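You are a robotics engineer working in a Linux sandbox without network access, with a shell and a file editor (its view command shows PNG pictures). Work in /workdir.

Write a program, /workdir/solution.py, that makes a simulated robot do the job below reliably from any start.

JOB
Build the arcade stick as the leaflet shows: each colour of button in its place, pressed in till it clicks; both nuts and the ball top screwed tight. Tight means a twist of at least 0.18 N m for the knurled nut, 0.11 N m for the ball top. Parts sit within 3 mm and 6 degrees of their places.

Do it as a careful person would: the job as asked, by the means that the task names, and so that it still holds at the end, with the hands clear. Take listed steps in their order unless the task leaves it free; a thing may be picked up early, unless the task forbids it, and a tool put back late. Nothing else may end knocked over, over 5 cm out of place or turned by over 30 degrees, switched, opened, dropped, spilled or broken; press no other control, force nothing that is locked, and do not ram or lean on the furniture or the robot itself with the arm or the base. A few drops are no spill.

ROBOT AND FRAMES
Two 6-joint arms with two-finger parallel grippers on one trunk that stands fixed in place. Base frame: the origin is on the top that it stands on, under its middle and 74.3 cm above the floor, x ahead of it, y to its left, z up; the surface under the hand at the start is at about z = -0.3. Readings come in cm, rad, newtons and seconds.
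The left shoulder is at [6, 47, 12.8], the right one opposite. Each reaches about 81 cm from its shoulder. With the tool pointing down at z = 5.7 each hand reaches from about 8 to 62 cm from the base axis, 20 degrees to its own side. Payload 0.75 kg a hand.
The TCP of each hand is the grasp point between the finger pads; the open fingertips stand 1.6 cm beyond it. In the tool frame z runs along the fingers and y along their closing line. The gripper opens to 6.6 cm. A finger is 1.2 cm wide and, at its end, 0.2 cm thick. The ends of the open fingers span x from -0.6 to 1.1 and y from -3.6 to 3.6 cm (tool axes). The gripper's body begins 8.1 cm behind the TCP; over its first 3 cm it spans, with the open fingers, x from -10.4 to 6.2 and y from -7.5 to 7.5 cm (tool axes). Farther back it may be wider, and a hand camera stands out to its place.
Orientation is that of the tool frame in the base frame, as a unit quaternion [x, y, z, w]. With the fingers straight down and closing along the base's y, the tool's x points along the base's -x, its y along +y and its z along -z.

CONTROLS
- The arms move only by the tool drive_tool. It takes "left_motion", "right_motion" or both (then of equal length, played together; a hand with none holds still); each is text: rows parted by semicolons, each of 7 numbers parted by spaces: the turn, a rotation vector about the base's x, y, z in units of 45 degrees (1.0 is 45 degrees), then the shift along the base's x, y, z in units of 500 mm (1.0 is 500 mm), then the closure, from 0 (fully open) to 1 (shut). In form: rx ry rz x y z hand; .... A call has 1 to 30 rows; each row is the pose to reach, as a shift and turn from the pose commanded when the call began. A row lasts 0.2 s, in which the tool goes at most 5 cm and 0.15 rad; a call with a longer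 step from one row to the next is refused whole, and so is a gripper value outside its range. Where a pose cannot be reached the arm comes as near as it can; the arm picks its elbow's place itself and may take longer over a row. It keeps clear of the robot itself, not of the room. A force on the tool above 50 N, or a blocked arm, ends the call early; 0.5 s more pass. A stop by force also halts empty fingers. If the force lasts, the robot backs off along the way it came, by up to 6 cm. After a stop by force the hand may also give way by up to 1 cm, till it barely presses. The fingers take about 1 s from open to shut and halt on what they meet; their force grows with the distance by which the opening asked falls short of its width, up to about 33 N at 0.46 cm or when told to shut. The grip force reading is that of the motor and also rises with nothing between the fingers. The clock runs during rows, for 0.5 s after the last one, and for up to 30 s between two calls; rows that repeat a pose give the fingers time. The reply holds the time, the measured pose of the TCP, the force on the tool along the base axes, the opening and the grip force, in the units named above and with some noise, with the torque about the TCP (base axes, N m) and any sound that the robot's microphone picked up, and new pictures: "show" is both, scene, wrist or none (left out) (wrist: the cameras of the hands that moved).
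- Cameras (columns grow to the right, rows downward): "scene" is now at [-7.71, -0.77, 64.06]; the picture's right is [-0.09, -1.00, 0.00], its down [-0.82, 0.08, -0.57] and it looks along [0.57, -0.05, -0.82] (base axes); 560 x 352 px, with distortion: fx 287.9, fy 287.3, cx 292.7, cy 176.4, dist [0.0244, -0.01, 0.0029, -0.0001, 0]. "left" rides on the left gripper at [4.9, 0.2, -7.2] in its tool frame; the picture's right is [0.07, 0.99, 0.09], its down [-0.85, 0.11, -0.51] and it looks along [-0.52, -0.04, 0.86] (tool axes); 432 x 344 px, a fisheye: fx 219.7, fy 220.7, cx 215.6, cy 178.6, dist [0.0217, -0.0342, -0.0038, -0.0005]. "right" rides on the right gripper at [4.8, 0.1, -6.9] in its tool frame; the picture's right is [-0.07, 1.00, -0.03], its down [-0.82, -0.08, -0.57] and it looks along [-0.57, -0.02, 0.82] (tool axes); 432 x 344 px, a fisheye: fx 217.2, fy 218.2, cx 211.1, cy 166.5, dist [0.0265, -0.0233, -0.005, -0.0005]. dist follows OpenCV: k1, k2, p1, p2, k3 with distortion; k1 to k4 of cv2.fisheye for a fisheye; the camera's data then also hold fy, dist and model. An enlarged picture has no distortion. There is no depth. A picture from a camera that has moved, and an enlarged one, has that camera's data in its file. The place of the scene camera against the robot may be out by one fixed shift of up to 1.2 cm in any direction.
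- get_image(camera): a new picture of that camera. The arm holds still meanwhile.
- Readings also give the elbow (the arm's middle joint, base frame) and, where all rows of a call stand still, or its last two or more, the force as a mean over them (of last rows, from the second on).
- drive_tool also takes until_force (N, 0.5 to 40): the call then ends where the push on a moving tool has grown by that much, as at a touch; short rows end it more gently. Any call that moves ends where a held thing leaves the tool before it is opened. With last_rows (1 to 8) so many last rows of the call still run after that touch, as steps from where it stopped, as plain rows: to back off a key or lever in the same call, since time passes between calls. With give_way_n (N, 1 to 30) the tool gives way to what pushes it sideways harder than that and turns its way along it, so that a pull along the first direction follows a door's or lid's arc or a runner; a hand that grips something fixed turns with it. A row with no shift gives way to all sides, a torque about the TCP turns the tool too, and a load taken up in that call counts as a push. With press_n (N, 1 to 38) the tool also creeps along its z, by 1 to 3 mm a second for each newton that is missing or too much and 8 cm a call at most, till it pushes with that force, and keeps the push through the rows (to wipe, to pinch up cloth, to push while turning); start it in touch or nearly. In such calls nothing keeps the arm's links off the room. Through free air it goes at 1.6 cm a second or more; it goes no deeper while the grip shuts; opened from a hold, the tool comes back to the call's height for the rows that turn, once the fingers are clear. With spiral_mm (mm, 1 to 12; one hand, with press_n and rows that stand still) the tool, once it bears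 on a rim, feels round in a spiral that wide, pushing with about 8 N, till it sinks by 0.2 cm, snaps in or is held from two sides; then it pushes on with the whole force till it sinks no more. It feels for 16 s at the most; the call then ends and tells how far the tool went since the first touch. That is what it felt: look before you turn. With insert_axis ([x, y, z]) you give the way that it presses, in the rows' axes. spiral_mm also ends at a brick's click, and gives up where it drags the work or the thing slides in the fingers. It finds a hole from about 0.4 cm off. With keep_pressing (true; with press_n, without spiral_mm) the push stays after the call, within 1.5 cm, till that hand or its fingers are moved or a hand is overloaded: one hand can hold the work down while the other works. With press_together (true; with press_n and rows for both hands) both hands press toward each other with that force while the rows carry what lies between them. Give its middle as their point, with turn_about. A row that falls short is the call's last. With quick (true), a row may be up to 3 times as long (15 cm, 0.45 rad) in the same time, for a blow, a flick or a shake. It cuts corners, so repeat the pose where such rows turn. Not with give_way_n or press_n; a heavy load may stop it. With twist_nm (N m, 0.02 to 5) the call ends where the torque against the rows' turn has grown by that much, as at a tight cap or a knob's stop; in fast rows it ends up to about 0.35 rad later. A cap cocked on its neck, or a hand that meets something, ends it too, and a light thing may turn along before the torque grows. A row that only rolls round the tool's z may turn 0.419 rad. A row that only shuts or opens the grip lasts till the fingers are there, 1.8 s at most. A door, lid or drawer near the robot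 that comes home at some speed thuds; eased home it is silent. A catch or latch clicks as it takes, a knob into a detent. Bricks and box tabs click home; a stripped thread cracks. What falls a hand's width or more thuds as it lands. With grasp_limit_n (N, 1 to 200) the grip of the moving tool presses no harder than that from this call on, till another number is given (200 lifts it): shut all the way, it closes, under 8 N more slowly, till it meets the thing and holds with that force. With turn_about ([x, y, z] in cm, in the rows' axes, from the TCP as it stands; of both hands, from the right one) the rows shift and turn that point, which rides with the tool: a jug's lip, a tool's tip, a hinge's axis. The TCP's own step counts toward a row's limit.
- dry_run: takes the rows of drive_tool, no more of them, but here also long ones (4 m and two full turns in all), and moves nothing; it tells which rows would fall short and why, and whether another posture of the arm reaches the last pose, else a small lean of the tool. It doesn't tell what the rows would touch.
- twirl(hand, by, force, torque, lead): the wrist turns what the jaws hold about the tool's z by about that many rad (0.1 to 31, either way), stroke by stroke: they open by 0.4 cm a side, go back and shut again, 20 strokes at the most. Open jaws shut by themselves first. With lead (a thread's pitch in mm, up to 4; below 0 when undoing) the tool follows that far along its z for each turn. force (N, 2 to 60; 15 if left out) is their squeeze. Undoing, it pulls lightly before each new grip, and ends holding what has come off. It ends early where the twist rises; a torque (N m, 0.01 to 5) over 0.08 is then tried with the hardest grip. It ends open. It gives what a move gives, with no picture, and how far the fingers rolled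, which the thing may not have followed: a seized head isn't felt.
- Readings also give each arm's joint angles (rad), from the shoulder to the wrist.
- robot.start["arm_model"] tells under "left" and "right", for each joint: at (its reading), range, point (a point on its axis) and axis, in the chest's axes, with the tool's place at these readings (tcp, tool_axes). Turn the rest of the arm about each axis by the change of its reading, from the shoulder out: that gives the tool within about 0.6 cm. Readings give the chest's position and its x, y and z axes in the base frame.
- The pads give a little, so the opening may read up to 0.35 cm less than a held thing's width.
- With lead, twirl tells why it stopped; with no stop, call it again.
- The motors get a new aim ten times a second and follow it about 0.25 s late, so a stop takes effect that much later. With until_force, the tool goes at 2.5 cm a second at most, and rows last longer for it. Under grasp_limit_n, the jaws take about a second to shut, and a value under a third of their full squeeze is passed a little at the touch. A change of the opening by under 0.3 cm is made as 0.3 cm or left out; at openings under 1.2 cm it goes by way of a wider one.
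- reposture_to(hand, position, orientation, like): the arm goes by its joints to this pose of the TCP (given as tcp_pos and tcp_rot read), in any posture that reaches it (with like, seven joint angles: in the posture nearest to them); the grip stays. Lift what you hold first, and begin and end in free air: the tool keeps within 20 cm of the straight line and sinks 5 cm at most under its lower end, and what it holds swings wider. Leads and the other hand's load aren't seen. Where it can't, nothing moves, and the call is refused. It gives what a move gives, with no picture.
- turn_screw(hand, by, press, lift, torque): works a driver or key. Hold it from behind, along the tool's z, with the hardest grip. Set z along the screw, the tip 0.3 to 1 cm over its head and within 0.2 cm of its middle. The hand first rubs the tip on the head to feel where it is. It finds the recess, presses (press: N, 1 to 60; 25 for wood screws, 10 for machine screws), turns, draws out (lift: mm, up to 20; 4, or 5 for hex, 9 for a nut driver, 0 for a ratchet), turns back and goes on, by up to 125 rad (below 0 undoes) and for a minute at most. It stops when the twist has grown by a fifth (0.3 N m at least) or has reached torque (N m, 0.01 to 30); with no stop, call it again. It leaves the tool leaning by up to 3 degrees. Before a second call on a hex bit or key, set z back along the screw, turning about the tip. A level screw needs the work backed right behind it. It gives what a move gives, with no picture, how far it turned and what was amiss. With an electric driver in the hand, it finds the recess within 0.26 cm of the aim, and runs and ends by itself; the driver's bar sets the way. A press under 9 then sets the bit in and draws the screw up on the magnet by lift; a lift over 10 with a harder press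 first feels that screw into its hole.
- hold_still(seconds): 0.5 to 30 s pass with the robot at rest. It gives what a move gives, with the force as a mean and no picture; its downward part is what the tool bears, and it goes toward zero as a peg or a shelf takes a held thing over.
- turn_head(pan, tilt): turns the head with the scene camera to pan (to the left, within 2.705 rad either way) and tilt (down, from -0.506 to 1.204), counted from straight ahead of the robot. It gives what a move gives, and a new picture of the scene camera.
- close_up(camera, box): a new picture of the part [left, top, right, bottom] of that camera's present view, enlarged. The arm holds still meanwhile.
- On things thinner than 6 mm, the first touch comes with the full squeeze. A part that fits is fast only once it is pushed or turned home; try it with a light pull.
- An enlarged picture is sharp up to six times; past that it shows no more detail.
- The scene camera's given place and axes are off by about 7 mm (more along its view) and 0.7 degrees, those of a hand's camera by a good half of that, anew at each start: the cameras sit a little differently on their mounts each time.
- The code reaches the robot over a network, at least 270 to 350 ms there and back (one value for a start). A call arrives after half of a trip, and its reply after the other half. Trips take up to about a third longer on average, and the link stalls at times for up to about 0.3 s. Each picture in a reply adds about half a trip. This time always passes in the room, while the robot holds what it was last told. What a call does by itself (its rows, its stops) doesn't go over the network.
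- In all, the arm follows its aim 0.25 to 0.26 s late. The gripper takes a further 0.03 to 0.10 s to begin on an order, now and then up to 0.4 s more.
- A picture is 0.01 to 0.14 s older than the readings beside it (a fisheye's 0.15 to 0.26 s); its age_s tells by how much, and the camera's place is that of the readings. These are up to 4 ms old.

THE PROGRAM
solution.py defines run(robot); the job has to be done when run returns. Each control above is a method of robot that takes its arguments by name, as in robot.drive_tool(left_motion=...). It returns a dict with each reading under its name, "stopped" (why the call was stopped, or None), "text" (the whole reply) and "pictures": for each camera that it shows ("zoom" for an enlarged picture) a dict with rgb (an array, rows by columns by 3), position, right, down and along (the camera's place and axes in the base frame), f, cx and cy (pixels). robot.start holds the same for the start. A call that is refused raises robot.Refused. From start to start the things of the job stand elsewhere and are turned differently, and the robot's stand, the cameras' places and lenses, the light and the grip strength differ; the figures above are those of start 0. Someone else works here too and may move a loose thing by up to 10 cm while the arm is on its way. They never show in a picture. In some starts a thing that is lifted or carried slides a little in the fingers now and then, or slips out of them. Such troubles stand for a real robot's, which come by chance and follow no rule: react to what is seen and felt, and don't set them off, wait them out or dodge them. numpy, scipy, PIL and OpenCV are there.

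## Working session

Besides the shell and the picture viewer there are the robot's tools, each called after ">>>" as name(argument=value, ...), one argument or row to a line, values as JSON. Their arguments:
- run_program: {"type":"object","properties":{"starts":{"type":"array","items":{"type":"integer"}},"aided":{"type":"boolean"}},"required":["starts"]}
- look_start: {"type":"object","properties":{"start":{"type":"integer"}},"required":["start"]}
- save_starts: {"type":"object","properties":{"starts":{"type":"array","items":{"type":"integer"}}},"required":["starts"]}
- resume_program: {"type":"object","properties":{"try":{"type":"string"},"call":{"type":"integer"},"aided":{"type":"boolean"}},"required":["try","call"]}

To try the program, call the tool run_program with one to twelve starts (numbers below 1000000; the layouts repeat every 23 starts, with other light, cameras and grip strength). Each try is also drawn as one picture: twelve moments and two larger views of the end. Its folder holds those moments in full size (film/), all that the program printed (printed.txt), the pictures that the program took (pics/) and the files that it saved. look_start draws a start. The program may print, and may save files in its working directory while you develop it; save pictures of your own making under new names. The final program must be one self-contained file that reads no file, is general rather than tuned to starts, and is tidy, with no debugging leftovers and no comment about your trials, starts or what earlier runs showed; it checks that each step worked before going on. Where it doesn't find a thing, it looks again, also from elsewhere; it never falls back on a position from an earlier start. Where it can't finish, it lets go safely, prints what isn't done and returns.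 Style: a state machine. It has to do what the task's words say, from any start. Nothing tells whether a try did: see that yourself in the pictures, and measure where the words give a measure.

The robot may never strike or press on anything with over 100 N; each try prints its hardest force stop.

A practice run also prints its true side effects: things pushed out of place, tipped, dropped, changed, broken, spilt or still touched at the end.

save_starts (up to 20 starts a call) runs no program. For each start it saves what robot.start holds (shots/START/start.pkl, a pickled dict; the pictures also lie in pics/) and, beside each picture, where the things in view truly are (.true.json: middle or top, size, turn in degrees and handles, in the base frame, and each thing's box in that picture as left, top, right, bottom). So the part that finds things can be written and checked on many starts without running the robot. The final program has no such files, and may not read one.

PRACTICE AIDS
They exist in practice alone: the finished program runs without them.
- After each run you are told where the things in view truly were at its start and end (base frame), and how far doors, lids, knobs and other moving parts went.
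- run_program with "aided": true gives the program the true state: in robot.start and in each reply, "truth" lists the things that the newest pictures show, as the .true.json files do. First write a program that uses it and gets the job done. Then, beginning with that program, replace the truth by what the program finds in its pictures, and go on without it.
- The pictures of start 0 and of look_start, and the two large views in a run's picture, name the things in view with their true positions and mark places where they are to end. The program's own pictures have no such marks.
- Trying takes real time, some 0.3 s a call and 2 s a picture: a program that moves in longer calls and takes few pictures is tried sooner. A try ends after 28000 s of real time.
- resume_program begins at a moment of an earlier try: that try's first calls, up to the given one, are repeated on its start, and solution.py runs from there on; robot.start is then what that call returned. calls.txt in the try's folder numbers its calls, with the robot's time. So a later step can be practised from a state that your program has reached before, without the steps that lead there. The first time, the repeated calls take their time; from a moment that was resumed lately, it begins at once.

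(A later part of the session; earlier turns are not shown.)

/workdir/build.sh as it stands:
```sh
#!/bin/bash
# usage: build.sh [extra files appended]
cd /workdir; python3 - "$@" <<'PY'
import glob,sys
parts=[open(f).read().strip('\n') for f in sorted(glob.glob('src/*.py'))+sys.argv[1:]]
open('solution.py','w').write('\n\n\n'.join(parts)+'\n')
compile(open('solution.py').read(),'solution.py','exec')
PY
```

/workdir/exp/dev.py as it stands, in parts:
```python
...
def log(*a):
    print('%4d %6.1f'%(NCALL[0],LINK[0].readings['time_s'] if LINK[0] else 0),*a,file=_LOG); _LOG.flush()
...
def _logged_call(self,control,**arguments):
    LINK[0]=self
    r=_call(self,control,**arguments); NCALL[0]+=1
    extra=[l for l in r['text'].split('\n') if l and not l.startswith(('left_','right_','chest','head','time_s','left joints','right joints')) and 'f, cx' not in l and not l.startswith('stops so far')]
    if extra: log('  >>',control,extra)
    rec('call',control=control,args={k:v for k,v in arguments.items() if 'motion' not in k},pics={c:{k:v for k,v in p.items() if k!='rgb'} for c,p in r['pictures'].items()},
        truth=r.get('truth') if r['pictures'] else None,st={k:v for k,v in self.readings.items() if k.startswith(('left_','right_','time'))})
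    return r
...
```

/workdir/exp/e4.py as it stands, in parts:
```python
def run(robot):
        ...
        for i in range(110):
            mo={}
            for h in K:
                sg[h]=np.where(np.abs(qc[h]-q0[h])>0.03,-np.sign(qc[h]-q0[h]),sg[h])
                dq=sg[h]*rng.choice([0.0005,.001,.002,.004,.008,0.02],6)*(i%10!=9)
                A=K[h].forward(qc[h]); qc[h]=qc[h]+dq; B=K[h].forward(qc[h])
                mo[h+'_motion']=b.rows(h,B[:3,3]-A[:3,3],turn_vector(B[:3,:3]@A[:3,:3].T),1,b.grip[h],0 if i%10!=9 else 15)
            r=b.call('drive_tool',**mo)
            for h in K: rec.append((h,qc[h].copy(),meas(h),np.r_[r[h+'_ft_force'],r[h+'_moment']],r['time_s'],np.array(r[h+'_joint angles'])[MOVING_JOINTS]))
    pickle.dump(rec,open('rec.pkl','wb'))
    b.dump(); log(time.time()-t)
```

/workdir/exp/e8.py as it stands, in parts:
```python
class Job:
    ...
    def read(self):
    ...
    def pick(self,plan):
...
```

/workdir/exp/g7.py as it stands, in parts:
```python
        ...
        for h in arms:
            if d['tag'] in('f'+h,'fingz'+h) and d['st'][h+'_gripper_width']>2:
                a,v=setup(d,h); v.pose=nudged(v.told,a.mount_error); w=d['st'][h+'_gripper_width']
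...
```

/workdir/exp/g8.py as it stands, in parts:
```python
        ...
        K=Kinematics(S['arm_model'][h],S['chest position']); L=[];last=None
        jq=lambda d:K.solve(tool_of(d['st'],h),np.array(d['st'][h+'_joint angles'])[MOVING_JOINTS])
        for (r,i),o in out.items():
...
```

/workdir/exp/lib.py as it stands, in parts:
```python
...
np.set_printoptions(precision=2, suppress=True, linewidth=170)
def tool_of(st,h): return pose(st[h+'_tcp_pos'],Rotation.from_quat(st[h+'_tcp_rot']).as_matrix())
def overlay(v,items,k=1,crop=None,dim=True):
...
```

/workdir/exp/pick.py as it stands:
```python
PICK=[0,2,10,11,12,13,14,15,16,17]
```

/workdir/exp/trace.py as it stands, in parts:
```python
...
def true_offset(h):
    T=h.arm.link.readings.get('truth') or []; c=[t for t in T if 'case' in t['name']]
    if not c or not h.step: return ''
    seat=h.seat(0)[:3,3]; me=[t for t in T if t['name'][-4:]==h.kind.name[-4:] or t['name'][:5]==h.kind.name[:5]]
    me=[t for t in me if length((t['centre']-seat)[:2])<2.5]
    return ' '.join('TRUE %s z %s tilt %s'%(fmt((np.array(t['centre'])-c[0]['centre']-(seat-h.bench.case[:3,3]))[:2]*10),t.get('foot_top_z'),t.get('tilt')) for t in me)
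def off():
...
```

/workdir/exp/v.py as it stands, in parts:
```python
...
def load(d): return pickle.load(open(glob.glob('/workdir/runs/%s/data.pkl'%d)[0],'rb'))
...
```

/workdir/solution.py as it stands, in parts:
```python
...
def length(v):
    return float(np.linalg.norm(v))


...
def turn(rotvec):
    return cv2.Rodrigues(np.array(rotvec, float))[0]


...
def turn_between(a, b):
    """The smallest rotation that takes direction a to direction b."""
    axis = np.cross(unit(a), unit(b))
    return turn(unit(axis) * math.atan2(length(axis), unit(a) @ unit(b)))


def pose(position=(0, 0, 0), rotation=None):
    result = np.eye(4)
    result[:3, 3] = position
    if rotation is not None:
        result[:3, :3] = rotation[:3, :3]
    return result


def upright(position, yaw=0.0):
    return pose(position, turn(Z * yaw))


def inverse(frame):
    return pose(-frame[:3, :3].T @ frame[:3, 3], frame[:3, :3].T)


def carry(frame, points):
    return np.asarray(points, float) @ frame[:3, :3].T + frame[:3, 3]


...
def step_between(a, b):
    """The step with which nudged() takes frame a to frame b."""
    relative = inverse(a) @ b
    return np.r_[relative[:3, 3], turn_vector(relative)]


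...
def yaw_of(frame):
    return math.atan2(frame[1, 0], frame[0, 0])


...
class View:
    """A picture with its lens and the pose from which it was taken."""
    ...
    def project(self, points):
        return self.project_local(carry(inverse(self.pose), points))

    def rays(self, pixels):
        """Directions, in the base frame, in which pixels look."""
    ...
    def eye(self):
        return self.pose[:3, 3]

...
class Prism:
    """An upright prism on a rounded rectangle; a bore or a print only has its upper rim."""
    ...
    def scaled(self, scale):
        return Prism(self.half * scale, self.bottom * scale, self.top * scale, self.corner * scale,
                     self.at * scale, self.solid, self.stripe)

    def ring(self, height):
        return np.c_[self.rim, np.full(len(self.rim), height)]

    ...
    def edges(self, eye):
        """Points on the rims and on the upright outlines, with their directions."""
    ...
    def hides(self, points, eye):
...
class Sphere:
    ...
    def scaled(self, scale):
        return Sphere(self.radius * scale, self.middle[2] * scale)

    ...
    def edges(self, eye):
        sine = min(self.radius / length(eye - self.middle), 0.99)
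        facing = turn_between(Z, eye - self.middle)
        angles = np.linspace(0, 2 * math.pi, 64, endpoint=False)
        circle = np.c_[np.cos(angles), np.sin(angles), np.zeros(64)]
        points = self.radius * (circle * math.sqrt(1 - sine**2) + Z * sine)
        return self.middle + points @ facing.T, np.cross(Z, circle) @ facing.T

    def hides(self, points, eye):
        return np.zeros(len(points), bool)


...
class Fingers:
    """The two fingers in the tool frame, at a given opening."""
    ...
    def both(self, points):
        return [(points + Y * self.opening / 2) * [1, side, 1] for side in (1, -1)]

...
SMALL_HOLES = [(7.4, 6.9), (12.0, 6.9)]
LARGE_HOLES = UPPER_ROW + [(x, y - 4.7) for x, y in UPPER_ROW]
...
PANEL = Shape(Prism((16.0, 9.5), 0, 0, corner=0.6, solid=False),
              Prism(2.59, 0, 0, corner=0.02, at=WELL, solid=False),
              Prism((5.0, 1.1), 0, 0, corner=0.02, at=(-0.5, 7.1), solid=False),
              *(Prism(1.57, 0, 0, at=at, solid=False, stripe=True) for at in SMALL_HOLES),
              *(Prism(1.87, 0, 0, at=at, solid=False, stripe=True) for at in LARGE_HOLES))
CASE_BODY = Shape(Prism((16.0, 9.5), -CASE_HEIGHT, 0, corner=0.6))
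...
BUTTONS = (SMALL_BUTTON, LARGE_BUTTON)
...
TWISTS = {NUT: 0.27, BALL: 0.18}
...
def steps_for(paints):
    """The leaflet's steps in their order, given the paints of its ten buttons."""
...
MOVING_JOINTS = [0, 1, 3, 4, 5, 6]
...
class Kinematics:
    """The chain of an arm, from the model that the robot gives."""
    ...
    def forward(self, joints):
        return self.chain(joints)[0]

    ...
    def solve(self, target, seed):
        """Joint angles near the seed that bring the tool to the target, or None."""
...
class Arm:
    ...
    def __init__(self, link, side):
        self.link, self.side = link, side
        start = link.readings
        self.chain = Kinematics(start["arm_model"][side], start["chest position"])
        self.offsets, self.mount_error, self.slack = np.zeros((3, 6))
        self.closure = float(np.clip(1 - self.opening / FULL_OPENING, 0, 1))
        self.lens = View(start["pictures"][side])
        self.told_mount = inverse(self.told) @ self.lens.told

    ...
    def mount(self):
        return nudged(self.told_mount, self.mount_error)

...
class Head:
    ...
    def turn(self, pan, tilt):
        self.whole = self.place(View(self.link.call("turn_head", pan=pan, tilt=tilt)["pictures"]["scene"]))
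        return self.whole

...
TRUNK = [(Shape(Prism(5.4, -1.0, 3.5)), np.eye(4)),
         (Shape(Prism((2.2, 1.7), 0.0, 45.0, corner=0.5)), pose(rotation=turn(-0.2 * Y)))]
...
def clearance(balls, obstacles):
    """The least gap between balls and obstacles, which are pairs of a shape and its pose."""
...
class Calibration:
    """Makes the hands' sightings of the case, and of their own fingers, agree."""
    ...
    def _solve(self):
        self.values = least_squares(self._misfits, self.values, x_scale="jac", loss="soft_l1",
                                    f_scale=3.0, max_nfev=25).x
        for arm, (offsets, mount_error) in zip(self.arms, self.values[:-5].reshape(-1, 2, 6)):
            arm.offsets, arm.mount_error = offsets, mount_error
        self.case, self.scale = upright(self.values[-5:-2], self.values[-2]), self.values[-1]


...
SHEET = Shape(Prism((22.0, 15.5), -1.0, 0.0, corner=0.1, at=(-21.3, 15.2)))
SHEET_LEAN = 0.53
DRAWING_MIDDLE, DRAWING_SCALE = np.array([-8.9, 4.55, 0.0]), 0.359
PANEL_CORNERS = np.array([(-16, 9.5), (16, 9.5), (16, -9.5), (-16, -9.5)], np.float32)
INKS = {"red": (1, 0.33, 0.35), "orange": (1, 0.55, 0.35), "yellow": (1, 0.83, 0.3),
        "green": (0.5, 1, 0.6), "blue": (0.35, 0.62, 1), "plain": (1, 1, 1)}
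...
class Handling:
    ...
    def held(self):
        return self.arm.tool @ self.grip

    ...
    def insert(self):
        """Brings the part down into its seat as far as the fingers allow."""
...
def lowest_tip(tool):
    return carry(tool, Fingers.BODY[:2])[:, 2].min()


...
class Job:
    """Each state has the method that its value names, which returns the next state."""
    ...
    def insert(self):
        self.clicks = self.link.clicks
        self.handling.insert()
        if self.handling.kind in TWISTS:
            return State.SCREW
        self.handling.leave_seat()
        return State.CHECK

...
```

>>> run_program(
  starts=[3,6,11,12,13,14],
  aided=true,
)

```text
start 3: the program crashed; ended at 5 s after 1 calls; force stops 0; side effects: none; picture: runs/014_start3/film.png
truly, at the start (base frame, cm): arcade stick case middle [40.0, 5.9, 3.2], turned -83.0 degrees; joystick unit middle [25.3, 5.3, 3.8], turned -1.0 degrees; square gate middle [16.8, 1.1, 0.0], turned -145.0 degrees; mounting plate middle [37.2, 41.9, 1.5], turned -73.0 degrees; dust washer middle [33.4, 32.8, 1.2], turned 111.0 degrees; shaft sleeve middle [24.6, 31.7, 1.2], turned 56.0 degrees; knurled nut middle [34.4, 53.4, 0.3], turned -112.0 degrees; knurled nut middle [53.0, 41.8, 0.3], turned 101.0 degrees; ball top middle [52.9, -19.3, 1.3], turned 149.0 degrees; large arcade button middle [24.5, -23.2, 1.1], turned 161.0 degrees; large arcade button middle [24.1, 24.0, 1.1], turned 177.0 degrees; large arcade button middle [37.9, -26.1, 1.1], turned 128.0 degrees; large arcade button middle [36.2, -17.8, 1.1], turned 55.0 degrees; large arcade button middle [28.2, -13.2, 1.1], turned -116.0 degrees; large arcade button middle [59.1, -19.3, 1.1], turned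 161.0 degrees; large arcade button middle [9.1, -18.2, 1.1], turned 118.0 degrees
truly, at the end (base frame, cm): arcade stick case middle [40.0, 5.9, 3.2], turned -83.0 degrees; joystick unit middle [25.3, 5.3, 3.8], turned -1.0 degrees; square gate middle [16.8, 1.1, 0.0], turned -145.0 degrees; mounting plate middle [37.2, 41.9, 1.5], turned -73.0 degrees; dust washer middle [33.4, 32.8, 1.2], turned 111.0 degrees; shaft sleeve middle [24.6, 31.7, 1.2], turned 56.0 degrees; knurled nut middle [34.4, 53.4, 0.3], turned -112.0 degrees; knurled nut middle [53.0, 41.8, 0.3], turned 101.0 degrees; ball top middle [52.9, -19.3, 1.3], turned 149.0 degrees; large arcade button middle [24.5, -23.2, 1.1], turned 161.0 degrees; large arcade button middle [24.1, 24.0, 1.1], turned 177.0 degrees; large arcade button middle [37.9, -26.1, 1.1], turned 128.0 degrees; large arcade button middle [36.2, -17.8, 1.1], turned 55.0 degrees; large arcade button middle [28.2, -13.2, 1.1], turned -116.0 degrees; large arcade button middle [59.1, -19.3, 1.1], turned 161.0 degrees; large arcade button middle [9.1, -18.2, 1.1], turned 118.0 degrees
Traceback (most recent call last):
  File "solution.py", line 2017, in run
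    Job(robot).run()
    ~~~~~~~~~~~~~~^^
  File "solution.py", line 1816, in run
    state = getattr(self, state.value)()
  File "solution.py", line 2060, in <lambda>
    old=getattr(cls,name); setattr(cls,name,lambda self,*a,**k: fn(old,self,*a,**k))
                                                                ~~^^^^^^^^^^^^^^^^^
  File "solution.py", line 2065, in f
    try: r=old(self)
           ~~~^^^^^^
  File "solution.py", line 1830, in find_case
    self.park_all()
    ~~~~~~~~~~~~~^^
  File "solution.py", line 1827, in park_all
    park(arm, self.bench.obstacles() if self.bench else [])
    ~~~~^^^^^^^^^^^^^^^^^^^^^^^^^^^^^^^^^^^^^^^^^^^^^^^^^^^
  File "solution.py", line 1542, in park
    travel(arm, goal, obstacles)
    ~~~~~~^^^^^^^^^^^^^^^^^^^^^^
  File "solution.py", line 1535, in travel
    arm.follow(route(arm, goal, np.vstack([finger_balls(arm.opening), *load]), obstacles))
    ~~~~~~~~~~^^^^^^^^^^^^^^^^^^^^^^^^^^^^^^^^^^^^^^^^^^^^^^^^^^^^^^^^^^^^^^^^^^^^^^^^^^^^
  File "solution.py", line 2041, in _logged_follow
    rec('move',side=self.side,q0=q0,s0=s0,path=np.array(path),q1=self.posture,s1=self.slack.copy(),goal=self.chain.forward(path[-1]),got=self.tool,stopped=r['stopped'])
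                                                                                                                                                           ~^^^^^^^^^^^
TypeError: 'NoneType' object is not subscriptable

start 6: the program crashed; ended at 3 s after 1 calls; force stops 0; side effects: none; picture: runs/014_start6/film.png
truly, at the start (base frame, cm): arcade stick case middle [30.5, -1.2, 2.9], turned -85.0 degrees; joystick unit middle [7.8, 29.6, 3.5], turned 154.0 degrees; square gate middle [18.1, 25.7, -0.2], turned 9.0 degrees; mounting plate middle [34.7, 28.8, 1.3], turned -103.0 degrees; dust washer middle [30.9, 20.9, 1.0], turned 110.0 degrees; shaft sleeve middle [11.2, 15.5, 0.9], turned -84.0 degrees; knurled nut middle [15.9, 37.9, 0.1], turned -149.0 degrees; knurled nut middle [5.1, 16.0, 0.1], turned 65.0 degrees; ball top middle [19.5, -33.7, 1.0], turned -126.0 degrees; large arcade button middle [45.2, -25.2, 0.9], turned -119.0 degrees; large arcade button middle [12.1, -15.5, 0.9], turned -65.0 degrees; large arcade button middle [30.4, -37.9, 0.9], turned -75.0 degrees; large arcade button middle [32.1, -25.8, 0.9], turned -58.0 degrees; large arcade button middle [16.2, -24.4, 0.9], turned 26.0 degrees; large arcade button middle [46.7, -14.6, 0.9], turned 133.0 degrees; large arcade button middle [39.6, -45.2, 0.9], turned 164.0 degrees
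truly, at the end (base frame, cm): arcade stick case middle [30.5, -1.2, 2.9], turned -85.0 degrees; joystick unit middle [7.8, 29.6, 3.5], turned 154.0 degrees; square gate middle [18.1, 25.7, -0.2], turned 9.0 degrees; mounting plate middle [34.7, 28.8, 1.3], turned -103.0 degrees; dust washer middle [30.9, 20.9, 1.0], turned 110.0 degrees; shaft sleeve middle [11.2, 15.5, 0.9], turned -84.0 degrees; knurled nut middle [15.9, 37.9, 0.1], turned -149.0 degrees; knurled nut middle [5.1, 16.0, 0.1], turned 65.0 degrees; ball top middle [19.5, -33.7, 1.0], turned -126.0 degrees; large arcade button middle [45.2, -25.2, 0.9], turned -119.0 degrees; large arcade button middle [12.1, -15.5, 0.9], turned -65.0 degrees; large arcade button middle [30.4, -37.9, 0.9], turned -75.0 degrees; large arcade button middle [32.1, -25.8, 0.9], turned -58.0 degrees; large arcade button middle [16.2, -24.4, 0.9], turned 26.0 degrees; large arcade button middle [46.7, -14.6, 0.9], turned 133.0 degrees; large arcade button middle [39.6, -45.2, 0.9], turned 164.0 degrees
Traceback (most recent call last):
  File "solution.py", line 2017, in run
    Job(robot).run()
    ~~~~~~~~~~~~~~^^
  File "solution.py", line 1816, in run
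    state = getattr(self, state.value)()
  File "solution.py", line 2060, in <lambda>
    old=getattr(cls,name); setattr(cls,name,lambda self,*a,**k: fn(old,self,*a,**k))
                                                                ~~^^^^^^^^^^^^^^^^^
  File "solution.py", line 2065, in f
    try: r=old(self)
           ~~~^^^^^^
  File "solution.py", line 1830, in find_case
    self.park_all()
    ~~~~~~~~~~~~~^^
  File "solution.py", line 1827, in park_all
    park(arm, self.bench.obstacles() if self.bench else [])
    ~~~~^^^^^^^^^^^^^^^^^^^^^^^^^^^^^^^^^^^^^^^^^^^^^^^^^^^
  File "solution.py", line 1542, in park
    travel(arm, goal, obstacles)
    ~~~~~~^^^^^^^^^^^^^^^^^^^^^^
  File "solution.py", line 1535, in travel
    arm.follow(route(arm, goal, np.vstack([finger_balls(arm.opening), *load]), obstacles))
    ~~~~~~~~~~^^^^^^^^^^^^^^^^^^^^^^^^^^^^^^^^^^^^^^^^^^^^^^^^^^^^^^^^^^^^^^^^^^^^^^^^^^^^
  File "solution.py", line 2041, in _logged_follow
    rec('move',side=self.side,q0=q0,s0=s0,path=np.array(path),q1=self.posture,s1=self.slack.copy(),goal=self.chain.forward(path[-1]),got=self.tool,stopped=r['stopped'])
                                                                                                                                                           ~^^^^^^^^^^^
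TypeError: 'NoneType' object is not subscriptable

start 11: the program crashed; ended at 5 s after 1 calls; force stops 0; side effects: none; picture: runs/014_start11/film.png
truly, at the start (base frame, cm): arcade stick case middle [33.8, -7.4, 2.7], turned -91.0 degrees; joystick unit middle [23.2, 18.5, 3.4], turned -25.0 degrees; square gate middle [38.7, 46.0, -0.3], turned 84.0 degrees; mounting plate middle [38.7, 24.8, 1.1], turned -88.0 degrees; dust washer middle [35.1, 16.6, 0.9], turned -88.0 degrees; shaft sleeve middle [47.2, 9.2, 0.8], turned 16.0 degrees; knurled nut middle [13.1, 33.9, 0.0], turned -124.0 degrees; knurled nut middle [10.4, 28.4, 0.0], turned 100.0 degrees; ball top middle [11.2, 21.6, 0.9], turned 44.0 degrees; large arcade button middle [20.4, -25.4, 0.8], turned -70.0 degrees; large arcade button middle [39.2, -40.5, 0.8], turned -26.0 degrees; large arcade button middle [45.9, -36.9, 0.8], turned -41.0 degrees; large arcade button middle [35.4, -50.1, 0.8], turned -122.0 degrees; large arcade button middle [29.8, -42.0, 0.8], turned 76.0 degrees; large arcade button middle [20.6, -42.0, 0.8], turned -153.0 degrees; large arcade button middle [13.8, 3.0, 0.8], turned -175.0 degrees
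truly, at the end (base frame, cm): arcade stick case middle [33.8, -7.4, 2.7], turned -91.0 degrees; joystick unit middle [23.2, 18.5, 3.4], turned -25.0 degrees; square gate middle [38.7, 46.0, -0.3], turned 84.0 degrees; mounting plate middle [38.7, 24.8, 1.1], turned -88.0 degrees; dust washer middle [35.1, 16.6, 0.9], turned -88.0 degrees; shaft sleeve middle [47.2, 9.2, 0.8], turned 16.0 degrees; knurled nut middle [13.1, 33.9, 0.0], turned -124.0 degrees; knurled nut middle [10.4, 28.4, 0.0], turned 100.0 degrees; ball top middle [11.2, 21.6, 0.9], turned 44.0 degrees; large arcade button middle [20.4, -25.4, 0.8], turned -70.0 degrees; large arcade button middle [39.2, -40.5, 0.8], turned -26.0 degrees; large arcade button middle [45.9, -36.9, 0.8], turned -41.0 degrees; large arcade button middle [35.4, -50.1, 0.8], turned -122.0 degrees; large arcade button middle [29.8, -42.0, 0.8], turned 76.0 degrees; large arcade button middle [20.6, -42.0, 0.8], turned -153.0 degrees; large arcade button middle [13.8, 3.0, 0.8], turned -175.0 degrees
Traceback (most recent call last):
  File "solution.py", line 2017, in run
    Job(robot).run()
    ~~~~~~~~~~~~~~^^
  File "solution.py", line 1816, in run
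    state = getattr(self, state.value)()
  File "solution.py", line 2060, in <lambda>
    old=getattr(cls,name); setattr(cls,name,lambda self,*a,**k: fn(old,self,*a,**k))
                                                                ~~^^^^^^^^^^^^^^^^^
  File "solution.py", line 2065, in f
    try: r=old(self)
           ~~~^^^^^^
  File "solution.py", line 1830, in find_case
    self.park_all()
    ~~~~~~~~~~~~~^^
  File "solution.py", line 1827, in park_all
    park(arm, self.bench.obstacles() if self.bench else [])
    ~~~~^^^^^^^^^^^^^^^^^^^^^^^^^^^^^^^^^^^^^^^^^^^^^^^^^^^
  File "solution.py", line 1542, in park
    travel(arm, goal, obstacles)
    ~~~~~~^^^^^^^^^^^^^^^^^^^^^^
  File "solution.py", line 1535, in travel
    arm.follow(route(arm, goal, np.vstack([finger_balls(arm.opening), *load]), obstacles))
    ~~~~~~~~~~^^^^^^^^^^^^^^^^^^^^^^^^^^^^^^^^^^^^^^^^^^^^^^^^^^^^^^^^^^^^^^^^^^^^^^^^^^^^
  File "solution.py", line 2041, in _logged_follow
    rec('move',side=self.side,q0=q0,s0=s0,path=np.array(path),q1=self.posture,s1=self.slack.copy(),goal=self.chain.forward(path[-1]),got=self.tool,stopped=r['stopped'])
                                                                                                                                                           ~^^^^^^^^^^^
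TypeError: 'NoneType' object is not subscriptable

start 12: the program crashed; ended at 3 s after 1 calls; force stops 0; side effects: none; picture: runs/014_start12/film.png
truly, at the start (base frame, cm): arcade stick case middle [34.3, 8.6, 3.2], turned -77.0 degrees; joystick unit middle [7.0, 20.1, 3.8], turned -104.0 degrees; square gate middle [48.7, 25.1, 0.2], turned -168.0 degrees; mounting plate middle [33.2, 38.4, 1.6], turned -82.0 degrees; dust washer middle [30.5, 30.0, 1.3], turned -82.0 degrees; shaft sleeve middle [58.0, 34.8, 1.2], turned -105.0 degrees; knurled nut middle [36.5, 48.0, 0.5], turned -38.0 degrees; knurled nut middle [16.9, 31.8, 0.5], turned -170.0 degrees; ball top middle [31.1, 54.5, 1.4], turned -33.0 degrees; large arcade button middle [55.1, -14.8, 1.2], turned -17.0 degrees; large arcade button middle [31.1, -28.1, 1.2], turned -129.0 degrees; large arcade button middle [46.4, -27.9, 1.2], turned -83.0 degrees; large arcade button middle [28.6, -14.8, 1.2], turned 77.0 degrees; large arcade button middle [51.3, -5.5, 1.2], turned 16.0 degrees; large arcade button middle [22.0, -33.6, 1.2], turned -161.0 degrees; large arcade button middle [48.5, -18.1, 1.2], turned 68.0 degrees
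truly, at the end (base frame, cm): arcade stick case middle [34.3, 8.6, 3.2], turned -77.0 degrees; joystick unit middle [7.0, 20.1, 3.8], turned -104.0 degrees; square gate middle [48.7, 25.1, 0.2], turned -168.0 degrees; mounting plate middle [33.2, 38.4, 1.6], turned -82.0 degrees; dust washer middle [30.5, 30.0, 1.3], turned -82.0 degrees; shaft sleeve middle [58.0, 34.8, 1.2], turned -105.0 degrees; knurled nut middle [36.5, 48.0, 0.5], turned -38.0 degrees; knurled nut middle [16.9, 31.8, 0.5], turned -170.0 degrees; ball top middle [31.1, 54.5, 1.4], turned -33.0 degrees; large arcade button middle [55.1, -14.8, 1.2], turned -17.0 degrees; large arcade button middle [31.1, -28.1, 1.2], turned -129.0 degrees; large arcade button middle [46.4, -27.9, 1.2], turned -83.0 degrees; large arcade button middle [28.6, -14.8, 1.2], turned 77.0 degrees; large arcade button middle [51.3, -5.5, 1.2], turned 16.0 degrees; large arcade button middle [22.0, -33.6, 1.2], turned -161.0 degrees; large arcade button middle [48.5, -18.1, 1.2], turned 68.0 degrees
Traceback (most recent call last):
  File "solution.py", line 2017, in run
    Job(robot).run()
    ~~~~~~~~~~~~~~^^
  File "solution.py", line 1816, in run
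    state = getattr(self, state.value)()
  File "solution.py", line 2060, in <lambda>
    old=getattr(cls,name); setattr(cls,name,lambda self,*a,**k: fn(old,self,*a,**k))
                                                                ~~^^^^^^^^^^^^^^^^^
  File "solution.py", line 2065, in f
    try: r=old(self)
           ~~~^^^^^^
  File "solution.py", line 1830, in find_case
    self.park_all()
    ~~~~~~~~~~~~~^^
  File "solution.py", line 1827, in park_all
    park(arm, self.bench.obstacles() if self.bench else [])
    ~~~~^^^^^^^^^^^^^^^^^^^^^^^^^^^^^^^^^^^^^^^^^^^^^^^^^^^
  File "solution.py", line 1542, in park
    travel(arm, goal, obstacles)
    ~~~~~~^^^^^^^^^^^^^^^^^^^^^^
  File "solution.py", line 1535, in travel
    arm.follow(route(arm, goal, np.vstack([finger_balls(arm.opening), *load]), obstacles))
    ~~~~~~~~~~^^^^^^^^^^^^^^^^^^^^^^^^^^^^^^^^^^^^^^^^^^^^^^^^^^^^^^^^^^^^^^^^^^^^^^^^^^^^
  File "solution.py", line 2041, in _logged_follow
    rec('move',side=self.side,q0=q0,s0=s0,path=np.array(path),q1=self.posture,s1=self.slack.copy(),goal=self.chain.forward(path[-1]),got=self.tool,stopped=r['stopped'])
                                                                                                                                                           ~^^^^^^^^^^^
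TypeError: 'NoneType' object is not subscriptable

start 13: the program crashed; ended at 3 s after 1 calls; force stops 0; side effects: none; picture: runs/014_start13/film.png
truly, at the start (base frame, cm): arcade stick case middle [34.3, 9.4, 3.0], turned -101.0 degrees; joystick unit middle [13.1, 14.9, 3.7], turned 25.0 degrees; square gate middle [32.8, 53.7, -0.2], turned 151.0 degrees; mounting plate middle [42.9, 39.5, 1.3], turned -101.0 degrees; dust washer middle [37.2, 31.8, 1.0], turned -101.0 degrees; shaft sleeve middle [41.8, 47.9, 0.9], turned 103.0 degrees; knurled nut middle [14.8, 27.8, 0.1], turned 175.0 degrees; knurled nut middle [31.3, 43.0, 0.1], turned 110.0 degrees; ball top middle [24.5, 52.3, 1.0], turned -178.0 degrees; large arcade button middle [25.8, -19.3, 0.9], turned 153.0 degrees; large arcade button middle [32.5, -20.2, 0.9], turned 26.0 degrees; large arcade button middle [7.4, -14.7, 0.9], turned 36.0 degrees; large arcade button middle [15.0, 5.2, 0.9], turned 52.0 degrees; large arcade button middle [14.3, -1.9, 0.9], turned -78.0 degrees; large arcade button middle [25.1, -11.1, 0.9], turned -85.0 degrees; large arcade button middle [46.7, -16.3, 0.9], turned 100.0 degrees
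truly, at the end (base frame, cm): arcade stick case middle [34.3, 9.4, 3.0], turned -101.0 degrees; joystick unit middle [13.1, 14.9, 3.7], turned 25.0 degrees; square gate middle [32.8, 53.7, -0.2], turned 151.0 degrees; mounting plate middle [42.9, 39.5, 1.3], turned -101.0 degrees; dust washer middle [37.2, 31.8, 1.0], turned -101.0 degrees; shaft sleeve middle [41.8, 47.9, 0.9], turned 103.0 degrees; knurled nut middle [14.8, 27.8, 0.1], turned 175.0 degrees; knurled nut middle [31.3, 43.0, 0.1], turned 110.0 degrees; ball top middle [24.5, 52.3, 1.0], turned -178.0 degrees; large arcade button middle [25.8, -19.3, 0.9], turned 153.0 degrees; large arcade button middle [32.5, -20.2, 0.9], turned 26.0 degrees; large arcade button middle [7.4, -14.7, 0.9], turned 36.0 degrees; large arcade button middle [15.0, 5.2, 0.9], turned 52.0 degrees; large arcade button middle [14.3, -1.9, 0.9], turned -78.0 degrees; large arcade button middle [25.1, -11.1, 0.9], turned -85.0 degrees; large arcade button middle [46.7, -16.3, 0.9], turned 100.0 degrees
Traceback (most recent call last):
  File "solution.py", line 2017, in run
    Job(robot).run()
    ~~~~~~~~~~~~~~^^
  File "solution.py", line 1816, in run
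    state = getattr(self, state.value)()
  File "solution.py", line 2060, in <lambda>
    old=getattr(cls,name); setattr(cls,name,lambda self,*a,**k: fn(old,self,*a,**k))
                                                                ~~^^^^^^^^^^^^^^^^^
  File "solution.py", line 2065, in f
    try: r=old(self)
           ~~~^^^^^^
  File "solution.py", line 1830, in find_case
    self.park_all()
    ~~~~~~~~~~~~~^^
  File "solution.py", line 1827, in park_all
    park(arm, self.bench.obstacles() if self.bench else [])
    ~~~~^^^^^^^^^^^^^^^^^^^^^^^^^^^^^^^^^^^^^^^^^^^^^^^^^^^
  File "solution.py", line 1542, in park
    travel(arm, goal, obstacles)
    ~~~~~~^^^^^^^^^^^^^^^^^^^^^^
  File "solution.py", line 1535, in travel
    arm.follow(route(arm, goal, np.vstack([finger_balls(arm.opening), *load]), obstacles))
    ~~~~~~~~~~^^^^^^^^^^^^^^^^^^^^^^^^^^^^^^^^^^^^^^^^^^^^^^^^^^^^^^^^^^^^^^^^^^^^^^^^^^^^
  File "solution.py", line 2041, in _logged_follow
    rec('move',side=self.side,q0=q0,s0=s0,path=np.array(path),q1=self.posture,s1=self.slack.copy(),goal=self.chain.forward(path[-1]),got=self.tool,stopped=r['stopped'])
                                                                                                                                                           ~^^^^^^^^^^^
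TypeError: 'NoneType' object is not subscriptable

start 14: the program crashed; ended at 5 s after 1 calls; force stops 0; side effects: none; picture: runs/014_start14/film.png
truly, at the start (base frame, cm): arcade stick case middle [33.3, -2.9, 3.1], turned -91.0 degrees; joystick unit middle [18.0, 20.8, 3.7], turned -133.0 degrees; square gate middle [21.5, 41.5, 0.1], turned -77.0 degrees; mounting plate middle [37.4, 27.6, 1.5], turned -90.0 degrees; dust washer middle [33.6, 19.5, 1.2], turned -90.0 degrees; shaft sleeve middle [47.9, 7.1, 1.2], turned -169.0 degrees; knurled nut middle [50.4, 32.4, 0.4], turned 85.0 degrees; knurled nut middle [32.7, 46.0, 0.4], turned -87.0 degrees; ball top middle [9.7, 29.0, 1.3], turned 39.0 degrees; large arcade button middle [18.2, -3.2, 1.2], turned 157.0 degrees; large arcade button middle [32.7, -31.6, 1.2], turned -97.0 degrees; large arcade button middle [42.6, -50.0, 1.2], turned 15.0 degrees; large arcade button middle [43.3, -32.1, 1.2], turned 150.0 degrees; large arcade button middle [15.3, 11.8, 1.2], turned 67.0 degrees; large arcade button middle [9.4, -25.0, 1.2], turned 54.0 degrees; large arcade button middle [12.0, -17.2, 1.2], turned -86.0 degrees
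truly, at the end (base frame, cm): arcade stick case middle [33.3, -2.9, 3.1], turned -91.0 degrees; joystick unit middle [18.0, 20.8, 3.7], turned -133.0 degrees; square gate middle [21.5, 41.5, 0.1], turned -77.0 degrees; mounting plate middle [37.4, 27.6, 1.5], turned -90.0 degrees; dust washer middle [33.6, 19.5, 1.2], turned -90.0 degrees; shaft sleeve middle [47.9, 7.1, 1.2], turned -169.0 degrees; knurled nut middle [50.4, 32.4, 0.4], turned 85.0 degrees; knurled nut middle [32.7, 46.0, 0.4], turned -87.0 degrees; ball top middle [9.7, 29.0, 1.3], turned 39.0 degrees; large arcade button middle [18.2, -3.2, 1.2], turned 157.0 degrees; large arcade button middle [32.7, -31.6, 1.2], turned -97.0 degrees; large arcade button middle [42.6, -50.0, 1.2], turned 15.0 degrees; large arcade button middle [43.3, -32.1, 1.2], turned 150.0 degrees; large arcade button middle [15.3, 11.8, 1.2], turned 67.0 degrees; large arcade button middle [9.4, -25.0, 1.2], turned 54.0 degrees; large arcade button middle [12.0, -17.2, 1.2], turned -86.0 degrees
Traceback (most recent call last):
  File "solution.py", line 2017, in run
    Job(robot).run()
    ~~~~~~~~~~~~~~^^
  File "solution.py", line 1816, in run
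    state = getattr(self, state.value)()
  File "solution.py", line 2060, in <lambda>
    old=getattr(cls,name); setattr(cls,name,lambda self,*a,**k: fn(old,self,*a,**k))
                                                                ~~^^^^^^^^^^^^^^^^^
  File "solution.py", line 2065, in f
    try: r=old(self)
           ~~~^^^^^^
  File "solution.py", line 1830, in find_case
    self.park_all()
    ~~~~~~~~~~~~~^^
  File "solution.py", line 1827, in park_all
    park(arm, self.bench.obstacles() if self.bench else [])
    ~~~~^^^^^^^^^^^^^^^^^^^^^^^^^^^^^^^^^^^^^^^^^^^^^^^^^^^
  File "solution.py", line 1542, in park
    travel(arm, goal, obstacles)
    ~~~~~~^^^^^^^^^^^^^^^^^^^^^^
  File "solution.py", line 1535, in travel
    arm.follow(route(arm, goal, np.vstack([finger_balls(arm.opening), *load]), obstacles))
    ~~~~~~~~~~^^^^^^^^^^^^^^^^^^^^^^^^^^^^^^^^^^^^^^^^^^^^^^^^^^^^^^^^^^^^^^^^^^^^^^^^^^^^
  File "solution.py", line 2041, in _logged_follow
    rec('move',side=self.side,q0=q0,s0=s0,path=np.array(path),q1=self.posture,s1=self.slack.copy(),goal=self.chain.forward(path[-1]),got=self.tool,stopped=r['stopped'])
                                                                                                                                                           ~^^^^^^^^^^^
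TypeError: 'NoneType' object is not subscriptable
```

```bash
cd /workdir && sed -i "s/,stopped=r\['stopped'\])/)/" exp/dev.py && cat >> exp/trace.py <<'EOF'
def run(robot):
    try: Job(robot).run()
    except Exception: log('CRASH',traceback.format_exc()[-600:]); print('CRASH')
    log('real time %.0f'%(time.time()-_T0))
EOF
sed -i "/except Exception: log(traceback.format_exc()); raise/d" exp/trace.py
cat > exp/mock.py <<'EOF'
"""crude kinematic stand-in for the robot: python3 mock.py START [event ...]; runs /workdir/solution.py in /tmp/mock/START"""
import sys,os,json,pickle,math,numpy as np,cv2
N=int(sys.argv[1]); EV=sys.argv[2:]; d='/tmp/mock/%d'%N; os.makedirs(d,exist_ok=True); os.chdir(d)
exec(compile(open('/workdir/solution.py').read(),'/workdir/solution.py','exec'),globals())
RGB=dict(red=(200,30,30),orange=(235,120,25),yellow=(230,200,30),green=(30,160,60),blue=(30,110,220),plain=(225,225,225),black=(25,25,25))
class Thing:
    def __init__(s,kind,paint,frame,scale): s.kind,s.paint,s.frame,s.shape,s.step,s.clicked=kind,paint,frame,kind.shape.scaled(scale),None,False
class Mock:
    class Refused(Exception): pass
    def __init__(s):
        st=pickle.load(open('/workdir/shots/%d/start.pkl'%N,'rb')); s.start=st; s.rng=np.random.default_rng(N); s.t=0; s.n=0; s.grips=0
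        import glob; T=json.load(open(glob.glob('/workdir/shots/%d/pics/*scene.true.json'%N)[0]))['things']
        c=[t for t in T if 'case' in t['name']][0]; s.scale=max(c['size'][:2])/32; s.table=c['foot_top_z'][0]
        s.case=upright([*c['centre'][:2],s.table+5.2*s.scale],math.radians(c['yaw'])); s.things=[]
        s.paints=['orange','blue','green','yellow','red','plain','red','plain','yellow','green']; s.steps=steps_for(s.paints)
        s.sheet=pose((70,-20,s.table),turn(Z*-math.pi/2)@turn(X*(math.pi/2-SHEET_LEAN)))
        T=[t for t in T if t is not c]; todo=[]
        for k in s.steps[::-1]:
            t=next((t for t in T if t['name'].replace('arcade ','')==k.kind.name),None)
            if t: T.remove(t); s.things.append(Thing(k.kind,k.paint,upright([*t['centre'][:2],t['foot_top_z'][0]],math.radians(t['yaw'])),s.scale))
            else: todo.append(k)
        for k in todo: s.things.append(Thing(k.kind,k.paint,s.free([28,-25 if k.kind in BUTTONS else 28],18),s.scale))
        s.K={h:Kinematics(st['arm_model'][h],st['chest position']) for h in('left','right')}; s.q={}; s.cmd={}; s.aim={}; s.w={}; s.held={}; s.mount={}; s.lens={}
        for h,K in s.K.items():
            s.q[h]=s.aim[h]=np.array(st[h+'_joint angles'])[MOVING_JOINTS]; s.cmd[h]=K.forward(s.q[h]); s.w[h]=6.6; s.held[h]=None
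            s.lens[h]=View(st['pictures'][h]); s.mount[h]=inverse(s.cmd[h])@s.lens[h].told
        s.lens['scene']=View(st['pictures']['scene']); s.eye=s.lens['scene'].told
    def free(s,c,r):
        while True:
            p=np.r_[c+s.rng.uniform(-r,r,2),s.table]
            if clearance((p[None]+Z,np.array([4.5])),[(t.shape,t.frame) for t in s.things]+[(CASE_BODY,s.case)]+TRUNK)>0 and length(np.abs(p[:2])-[6,47])>16: return upright(p,s.rng.uniform(0,6))
    def tool(s,h): return s.K[h].forward(s.q[h])
    def reply(s,text='',pics=None,stopped=None):
        s.n+=1; r=dict(time_s=s.t,text=text,pictures=pics or {},stopped=stopped)
        for h in s.K:
            T=s.tool(h); r.update({h+'_tcp_pos':T[:3,3].round(2).tolist(),h+'_tcp_rot':Rotation.from_matrix(T[:3,:3]).as_quat().round(4).tolist(),h+'_joint angles':np.insert(s.q[h],2,0).round(3).tolist(),h+'_gripper_width':round(s.w[h],2),h+'_ft_force':[0,0,0],h+'_moment':[0,0,0],h+'_grip_force':0})
        return r
    def drop(s,h):
        t=s.held[h][0]; s.held[h]=None; p=carry(inverse(s.case),t.frame[:3,3])/s.scale
        t.step=next((k for k in s.steps if k.kind is t.kind and length(p[:2]-k.place)<.4),None)
        t.frame=upright(carry(s.case,np.r_[t.step.place,t.step.home]*s.scale) if t.step else [*t.frame[:2,3],s.table],yaw_of(t.frame))
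    def drive_tool(s,left_motion=None,right_motion=None,**o):
        h='left' if left_motion else 'right'; rows=np.array([r.split() for r in (left_motion or right_motion).split(';')],float); c0=s.cmd[h]; K=s.K[h]; text=''; s.t+=1.1+.2*len(rows)
        for r in rows:
            c=pose(c0[:3,3]+50*r[3:6],turn(r[:3]*math.pi/4)@c0[:3,:3]); e=step_between(s.cmd[h],c)
            if length(e[:3])>5 or length(e[3:])>(.419 if length(e[3:5])<.002 else .15) or len(rows)>30: raise s.Refused('step')
            s.cmd[h]=c; a=K.solve(c,s.aim[h])
            if a is None: text+='\nunreachable aim'; continue
            s.aim[h]=a; out=length((s.tool(h)[:3,3]-K.shoulder)[:2]); b=np.array([2.2,6.5+.265*out,8,2.2,3,2])*1e-3; a=a+s.rng.normal(0,.0006,6)*(length(e)>1e-6)
            q=np.clip(s.q[h],a-b,a+b); T=K.forward(q); deep=0
            for t in s.things:
                tip=carry(inverse(t.frame),carry(s.tool(h),Z*1.6))
                if t.step and t.kind in BUTTONS and s.w[h]<.3 and length(tip[:2])<1.4:
                    deep=t.frame[2,3]+t.shape.height-lowest_tip(T)
                    if deep>1.2 and not t.clicked: t.clicked=True; text+='\nheard: snap'
            if s.held[h] and s.held[h][0].kind in TWISTS:
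                p=carry(inverse(s.case),(T@s.held[h][1])[:3,3])/s.scale
                deep=max([k.entry-.2-p[2] for k in s.steps if k.kind is s.held[h][0].kind and length(p[:2]-k.place)<.5 and not s.held[h][0].step]+[0])
            if deep>0 and T[2,3]<s.tool(h)[2,3]: q=s.q[h]+(q-s.q[h])*max(0,1-deep/(s.tool(h)[2,3]-T[2,3]))
            s.q[h]=q; T=s.tool(h); w=6.6*(1-r[6])
            if s.held[h]:
                t,g=s.held[h]; t.frame=T@g
                if w>s.w[h]: s.drop(h)
                elif 'slip%d'%s.grips in EV and length(e[:3])>2.5:
                    s.held[h]=None; t.frame=s.free(t.frame[:2,3],9); s.w[h]=0; s.cmd[h]=T; return s.reply('the held thing left',stopped='the held thing left the tool')
                else: continue
            for t in s.things:
                m=carry(inverse(T),carry(t.frame,Z*(t.kind.tips*s.scale+.8))); tw=t.kind.width*s.scale-.2
                if w<tw<s.w[h] and abs(m[0])<1 and abs(m[1])<.8 and abs(m[2]-.8)<.6:
                    g=inverse(T)@t.frame; g[1,3]=0; s.held[h]=(t,g); w=tw; s.grips+=1
            s.w[h]=w
        for t in s.things:
            if 'move%d'%s.grips in EV and not s.held[h] and not t.step and length((t.frame-s.tool(h))[:2,3])<1.5 and s.tool(h)[2,3]<13: EV.remove('move%d'%s.grips); t.frame=s.free(t.frame[:2,3],8)
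        return s.reply(text)
    def twirl(s,hand,by,force=15,torque=None,lead=None):
        if s.held[hand]: s.drop(hand)
        s.w[hand]+=.8; s.cmd[hand]=s.tool(hand); s.t+=40; return s.reply('the twist reached the torque: tight')
    def hold_still(s,seconds): return s.reply()
    def picture(s,P,base):
        p=dict(base,position=P[:3,3],right=P[:3,0],down=P[:3,1],along=P[:3,2]); v=View(p); im=np.full(v.rgb.shape,165,'u1')
        def fill(pts,col):
            if carry(inverse(P),pts)[:,2].min()>.5: cv2.fillConvexPoly(big,cv2.convexHull(np.rint(((v.project(pts)+.5)*3-.5)).astype('i4')),[float(x) for x in col])
        def prism(pc,F,col,floor=-99):
            col=np.array(col,float)
            if isinstance(pc,Sphere): return fill(carry(F,pc.edges(carry(inverse(F),v.eye))[0]),col)
            if pc.top<floor-1: return
            if pc.solid: fill(carry(F,np.vstack([pc.ring(min(max(pc.bottom,floor),pc.top)),pc.ring(pc.top)])),col*.55)
            fill(carry(F,pc.ring(pc.top if carry(inverse(F),v.eye)[2]>pc.top else pc.bottom)),col*(1 if pc.solid else .3))
        big=cv2.resize(im,None,fx=3,fy=3); S=s.case@np.diag([s.scale]*3+[1])
        prism(SHEET.pieces[0],s.sheet,(235,235,235)); D=s.sheet@pose(DRAWING_MIDDLE)@np.diag([DRAWING_SCALE]*3+[1]); fill(carry(D,np.c_[PANEL_CORNERS,np.zeros(4)]),(45,55,120))
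        for at,n in zip(SMALL_HOLES+LARGE_HOLES,s.paints): fill(carry(D,Prism(1.4,0,0,at=at).ring(0)),np.array(INKS[n])*225)
        def case():
            prism(CASE_BODY.pieces[0],S,(50,65,150))
            for pc in PANEL.pieces[1:]:
                if pc.stripe:
                    for dr,col in((.09,(230,150,60)),(-.09,(50,65,150)),(-.37,(10,10,10))): fill(carry(S,Prism(pc.half[0]+dr,0,0,at=pc.at).ring(0)),col)
                else: fill(carry(S,pc.ring(0)),(15,15,15))
        def part(t):
            for pc in t.shape.pieces: prism(pc,t.frame,RGB[t.paint],s.case[2,3]-t.frame[2,3] if t.step else -99)
        inhand=[x[0] for x in s.held.values() if x]
        for t in s.things:
            if not t.step and t not in inhand: part(t)
        case()
        for t in sorted(s.things,key=lambda t:t.frame[2,3]+50*(t in inhand)):
            if t.step or t in inhand or not CASE_BODY.pieces[0].hides(carry(inverse(s.case),t.frame[None,:3,3]+Z)/s.scale,carry(inverse(s.case),v.eye)/s.scale)[0]: part(t)
        for h in s.K:
            for f in Fingers(s.w[h]).both(Fingers.BODY[:8]): fill(carry(s.tool(h),f),(40,40,40))
        p['rgb']=np.clip(cv2.resize(big,im.shape[1::-1],interpolation=cv2.INTER_AREA)+s.rng.normal(0,2,im.shape),0,255).astype('u1')
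        if os.environ.get('PICS'): cv2.imwrite('%03d.png'%(s.n+1),p['rgb'][...,::-1])
        return p
    def turn_head(s,pan,tilt):
        s.eye=pose(s.eye[:3,3],turn(Z*pan)@turn(Y*tilt)@np.array([[0,0,1],[-1,0,0],[0,-1,0.]])); s.t+=2
        return s.reply(pics={'scene':s.picture(s.eye,s.start['pictures']['scene'])})
    def close_up(s,camera,box):
        L=s.lens[camera]; L.pose=s.eye if camera=='scene' else s.tool(camera)@s.mount[camera]; l,t,r,b=box; s.t+=.6
        a,e1,e2=L.rays(np.array([[(l+r)/2,(t+b)/2],[l,(t+b)/2],[r,(t+b)/2]])); W,H=(560,350) if camera=='scene' else (432,432)
        P=pose(L.eye,turn_between(L.pose[:3,2],a)@L.pose[:3,:3])
        return s.reply(pics={'zoom':s.picture(P,dict(rgb=np.zeros((H,W,3)),f=W/2/math.tan(math.acos(e1@e2)/2),cx=W/2,cy=H/2))})
_sf=Calibration.sight_fingers
def _nofingers(self,arm): _sf(self,arm); a,m,_,w=self.finger_sightings.pop(); self.finger_sightings.append((a,m,m,w)); self._solve()
Calibration.sight_fingers=_nofingers
m=Mock(); run(m)
print('MOCK',N,'calls',m.n,'time %.0f'%m.t,'seated',sum(bool(t.step and t.step.paint==t.paint) for t in m.things),'clicked',sum(t.clicked for t in m.things))
EOF
./build.sh exp/dev.py exp/trace.py exp/pick.py; export OMP_NUM_THREADS=1 OPENBLAS_NUM_THREADS=1; time python3 exp/mock.py 3 2>&1 | tail -8; grep -E "STEP|SETBACK|CRASH|Error|survey|calibrated" /tmp/mock/3/log.txt | cut -c1-160; tail -8 /tmp/mock/3/log.txt | cut -c1-200
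```

```text
The arcade stick is built.
MOCK 3 calls 291 time 669 seated 10 clicked 2
  33   71.1 calibrated scale 1.015 table -0.48 ['ora', 'blu', 'gre', 'yel', 'red', 'pla', 'red', 'pla', 'yel', 'gre']
  75  108.6 survey 18 ball-red 100 (52,-19); squa-yel 100 (16,1); moun-pla 100 (37,41); knur-pla 100 (53,41); knur-pla 98 (34,53); shaf-bla 98 (24,31); dust-red
  75  108.6 STEP orange small button right cost 2.1 lean 0.26  r 32 62
  98  153.6 STEP green large button right cost 3.1 lean 0.38  r 30 65
 121  199.2 STEP joystick unit left cost 0.1 lean 0.00  r 46 45
 140  242.0 STEP square gate left cost 0.1 lean 0.00  r 47 45
 158  278.9 STEP mounting plate left cost 1.7 lean 0.00  r 32 45
 177  317.1 STEP knurled nut left cost 2.7 lean 0.00  r 47 48
 195  389.1 STEP knurled nut left cost 2.7 lean 0.00  r 29 41
 214  465.4 STEP dust washer left cost 0.0 lean 0.00  r 31 45
 236  506.8 STEP shaft sleeve left cost 0.0 lean 0.00  r 24 45
 258  548.2 STEP ball top right cost 0.0 lean 0.00 RELAY r 54 48
 271  582.3 STEP ball top left cost 0.0 lean 0.00  r 49 45
 284  615.8     sink 5 sway 0.0 miss [0.1 -0.2 0.0] z 5.01 F [0.0 0.0 0.0]
 285  617.7     sink 5 sway 0.0 miss [-0.1 -0.0 0.0] z 4.79 F [0.0 0.0 0.0]
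 286  657.7   >> twirl ['the twist reached the torque: tight']
 286  657.7     twirl {'by': 31, 'force': 20, 'torque': 0.18, 'lead': 1.0} [0.0 0.0 0.0 0.0 0.0 0.0] open 4.08 M [0. 0. 0.]
 286  657.7   release miss [-0.1 -0.0 0.0] z 4.79
 290  663.4   case 1.00 352 [-0.0 0.0 -0.1 0.0 0.1 0.0]
 290  663.4   CHECK 0.01 panel z 4.80 
 291  668.9 real time 74
real	1m14.113s
user	1m13.023s
sys	0m0.510s
```

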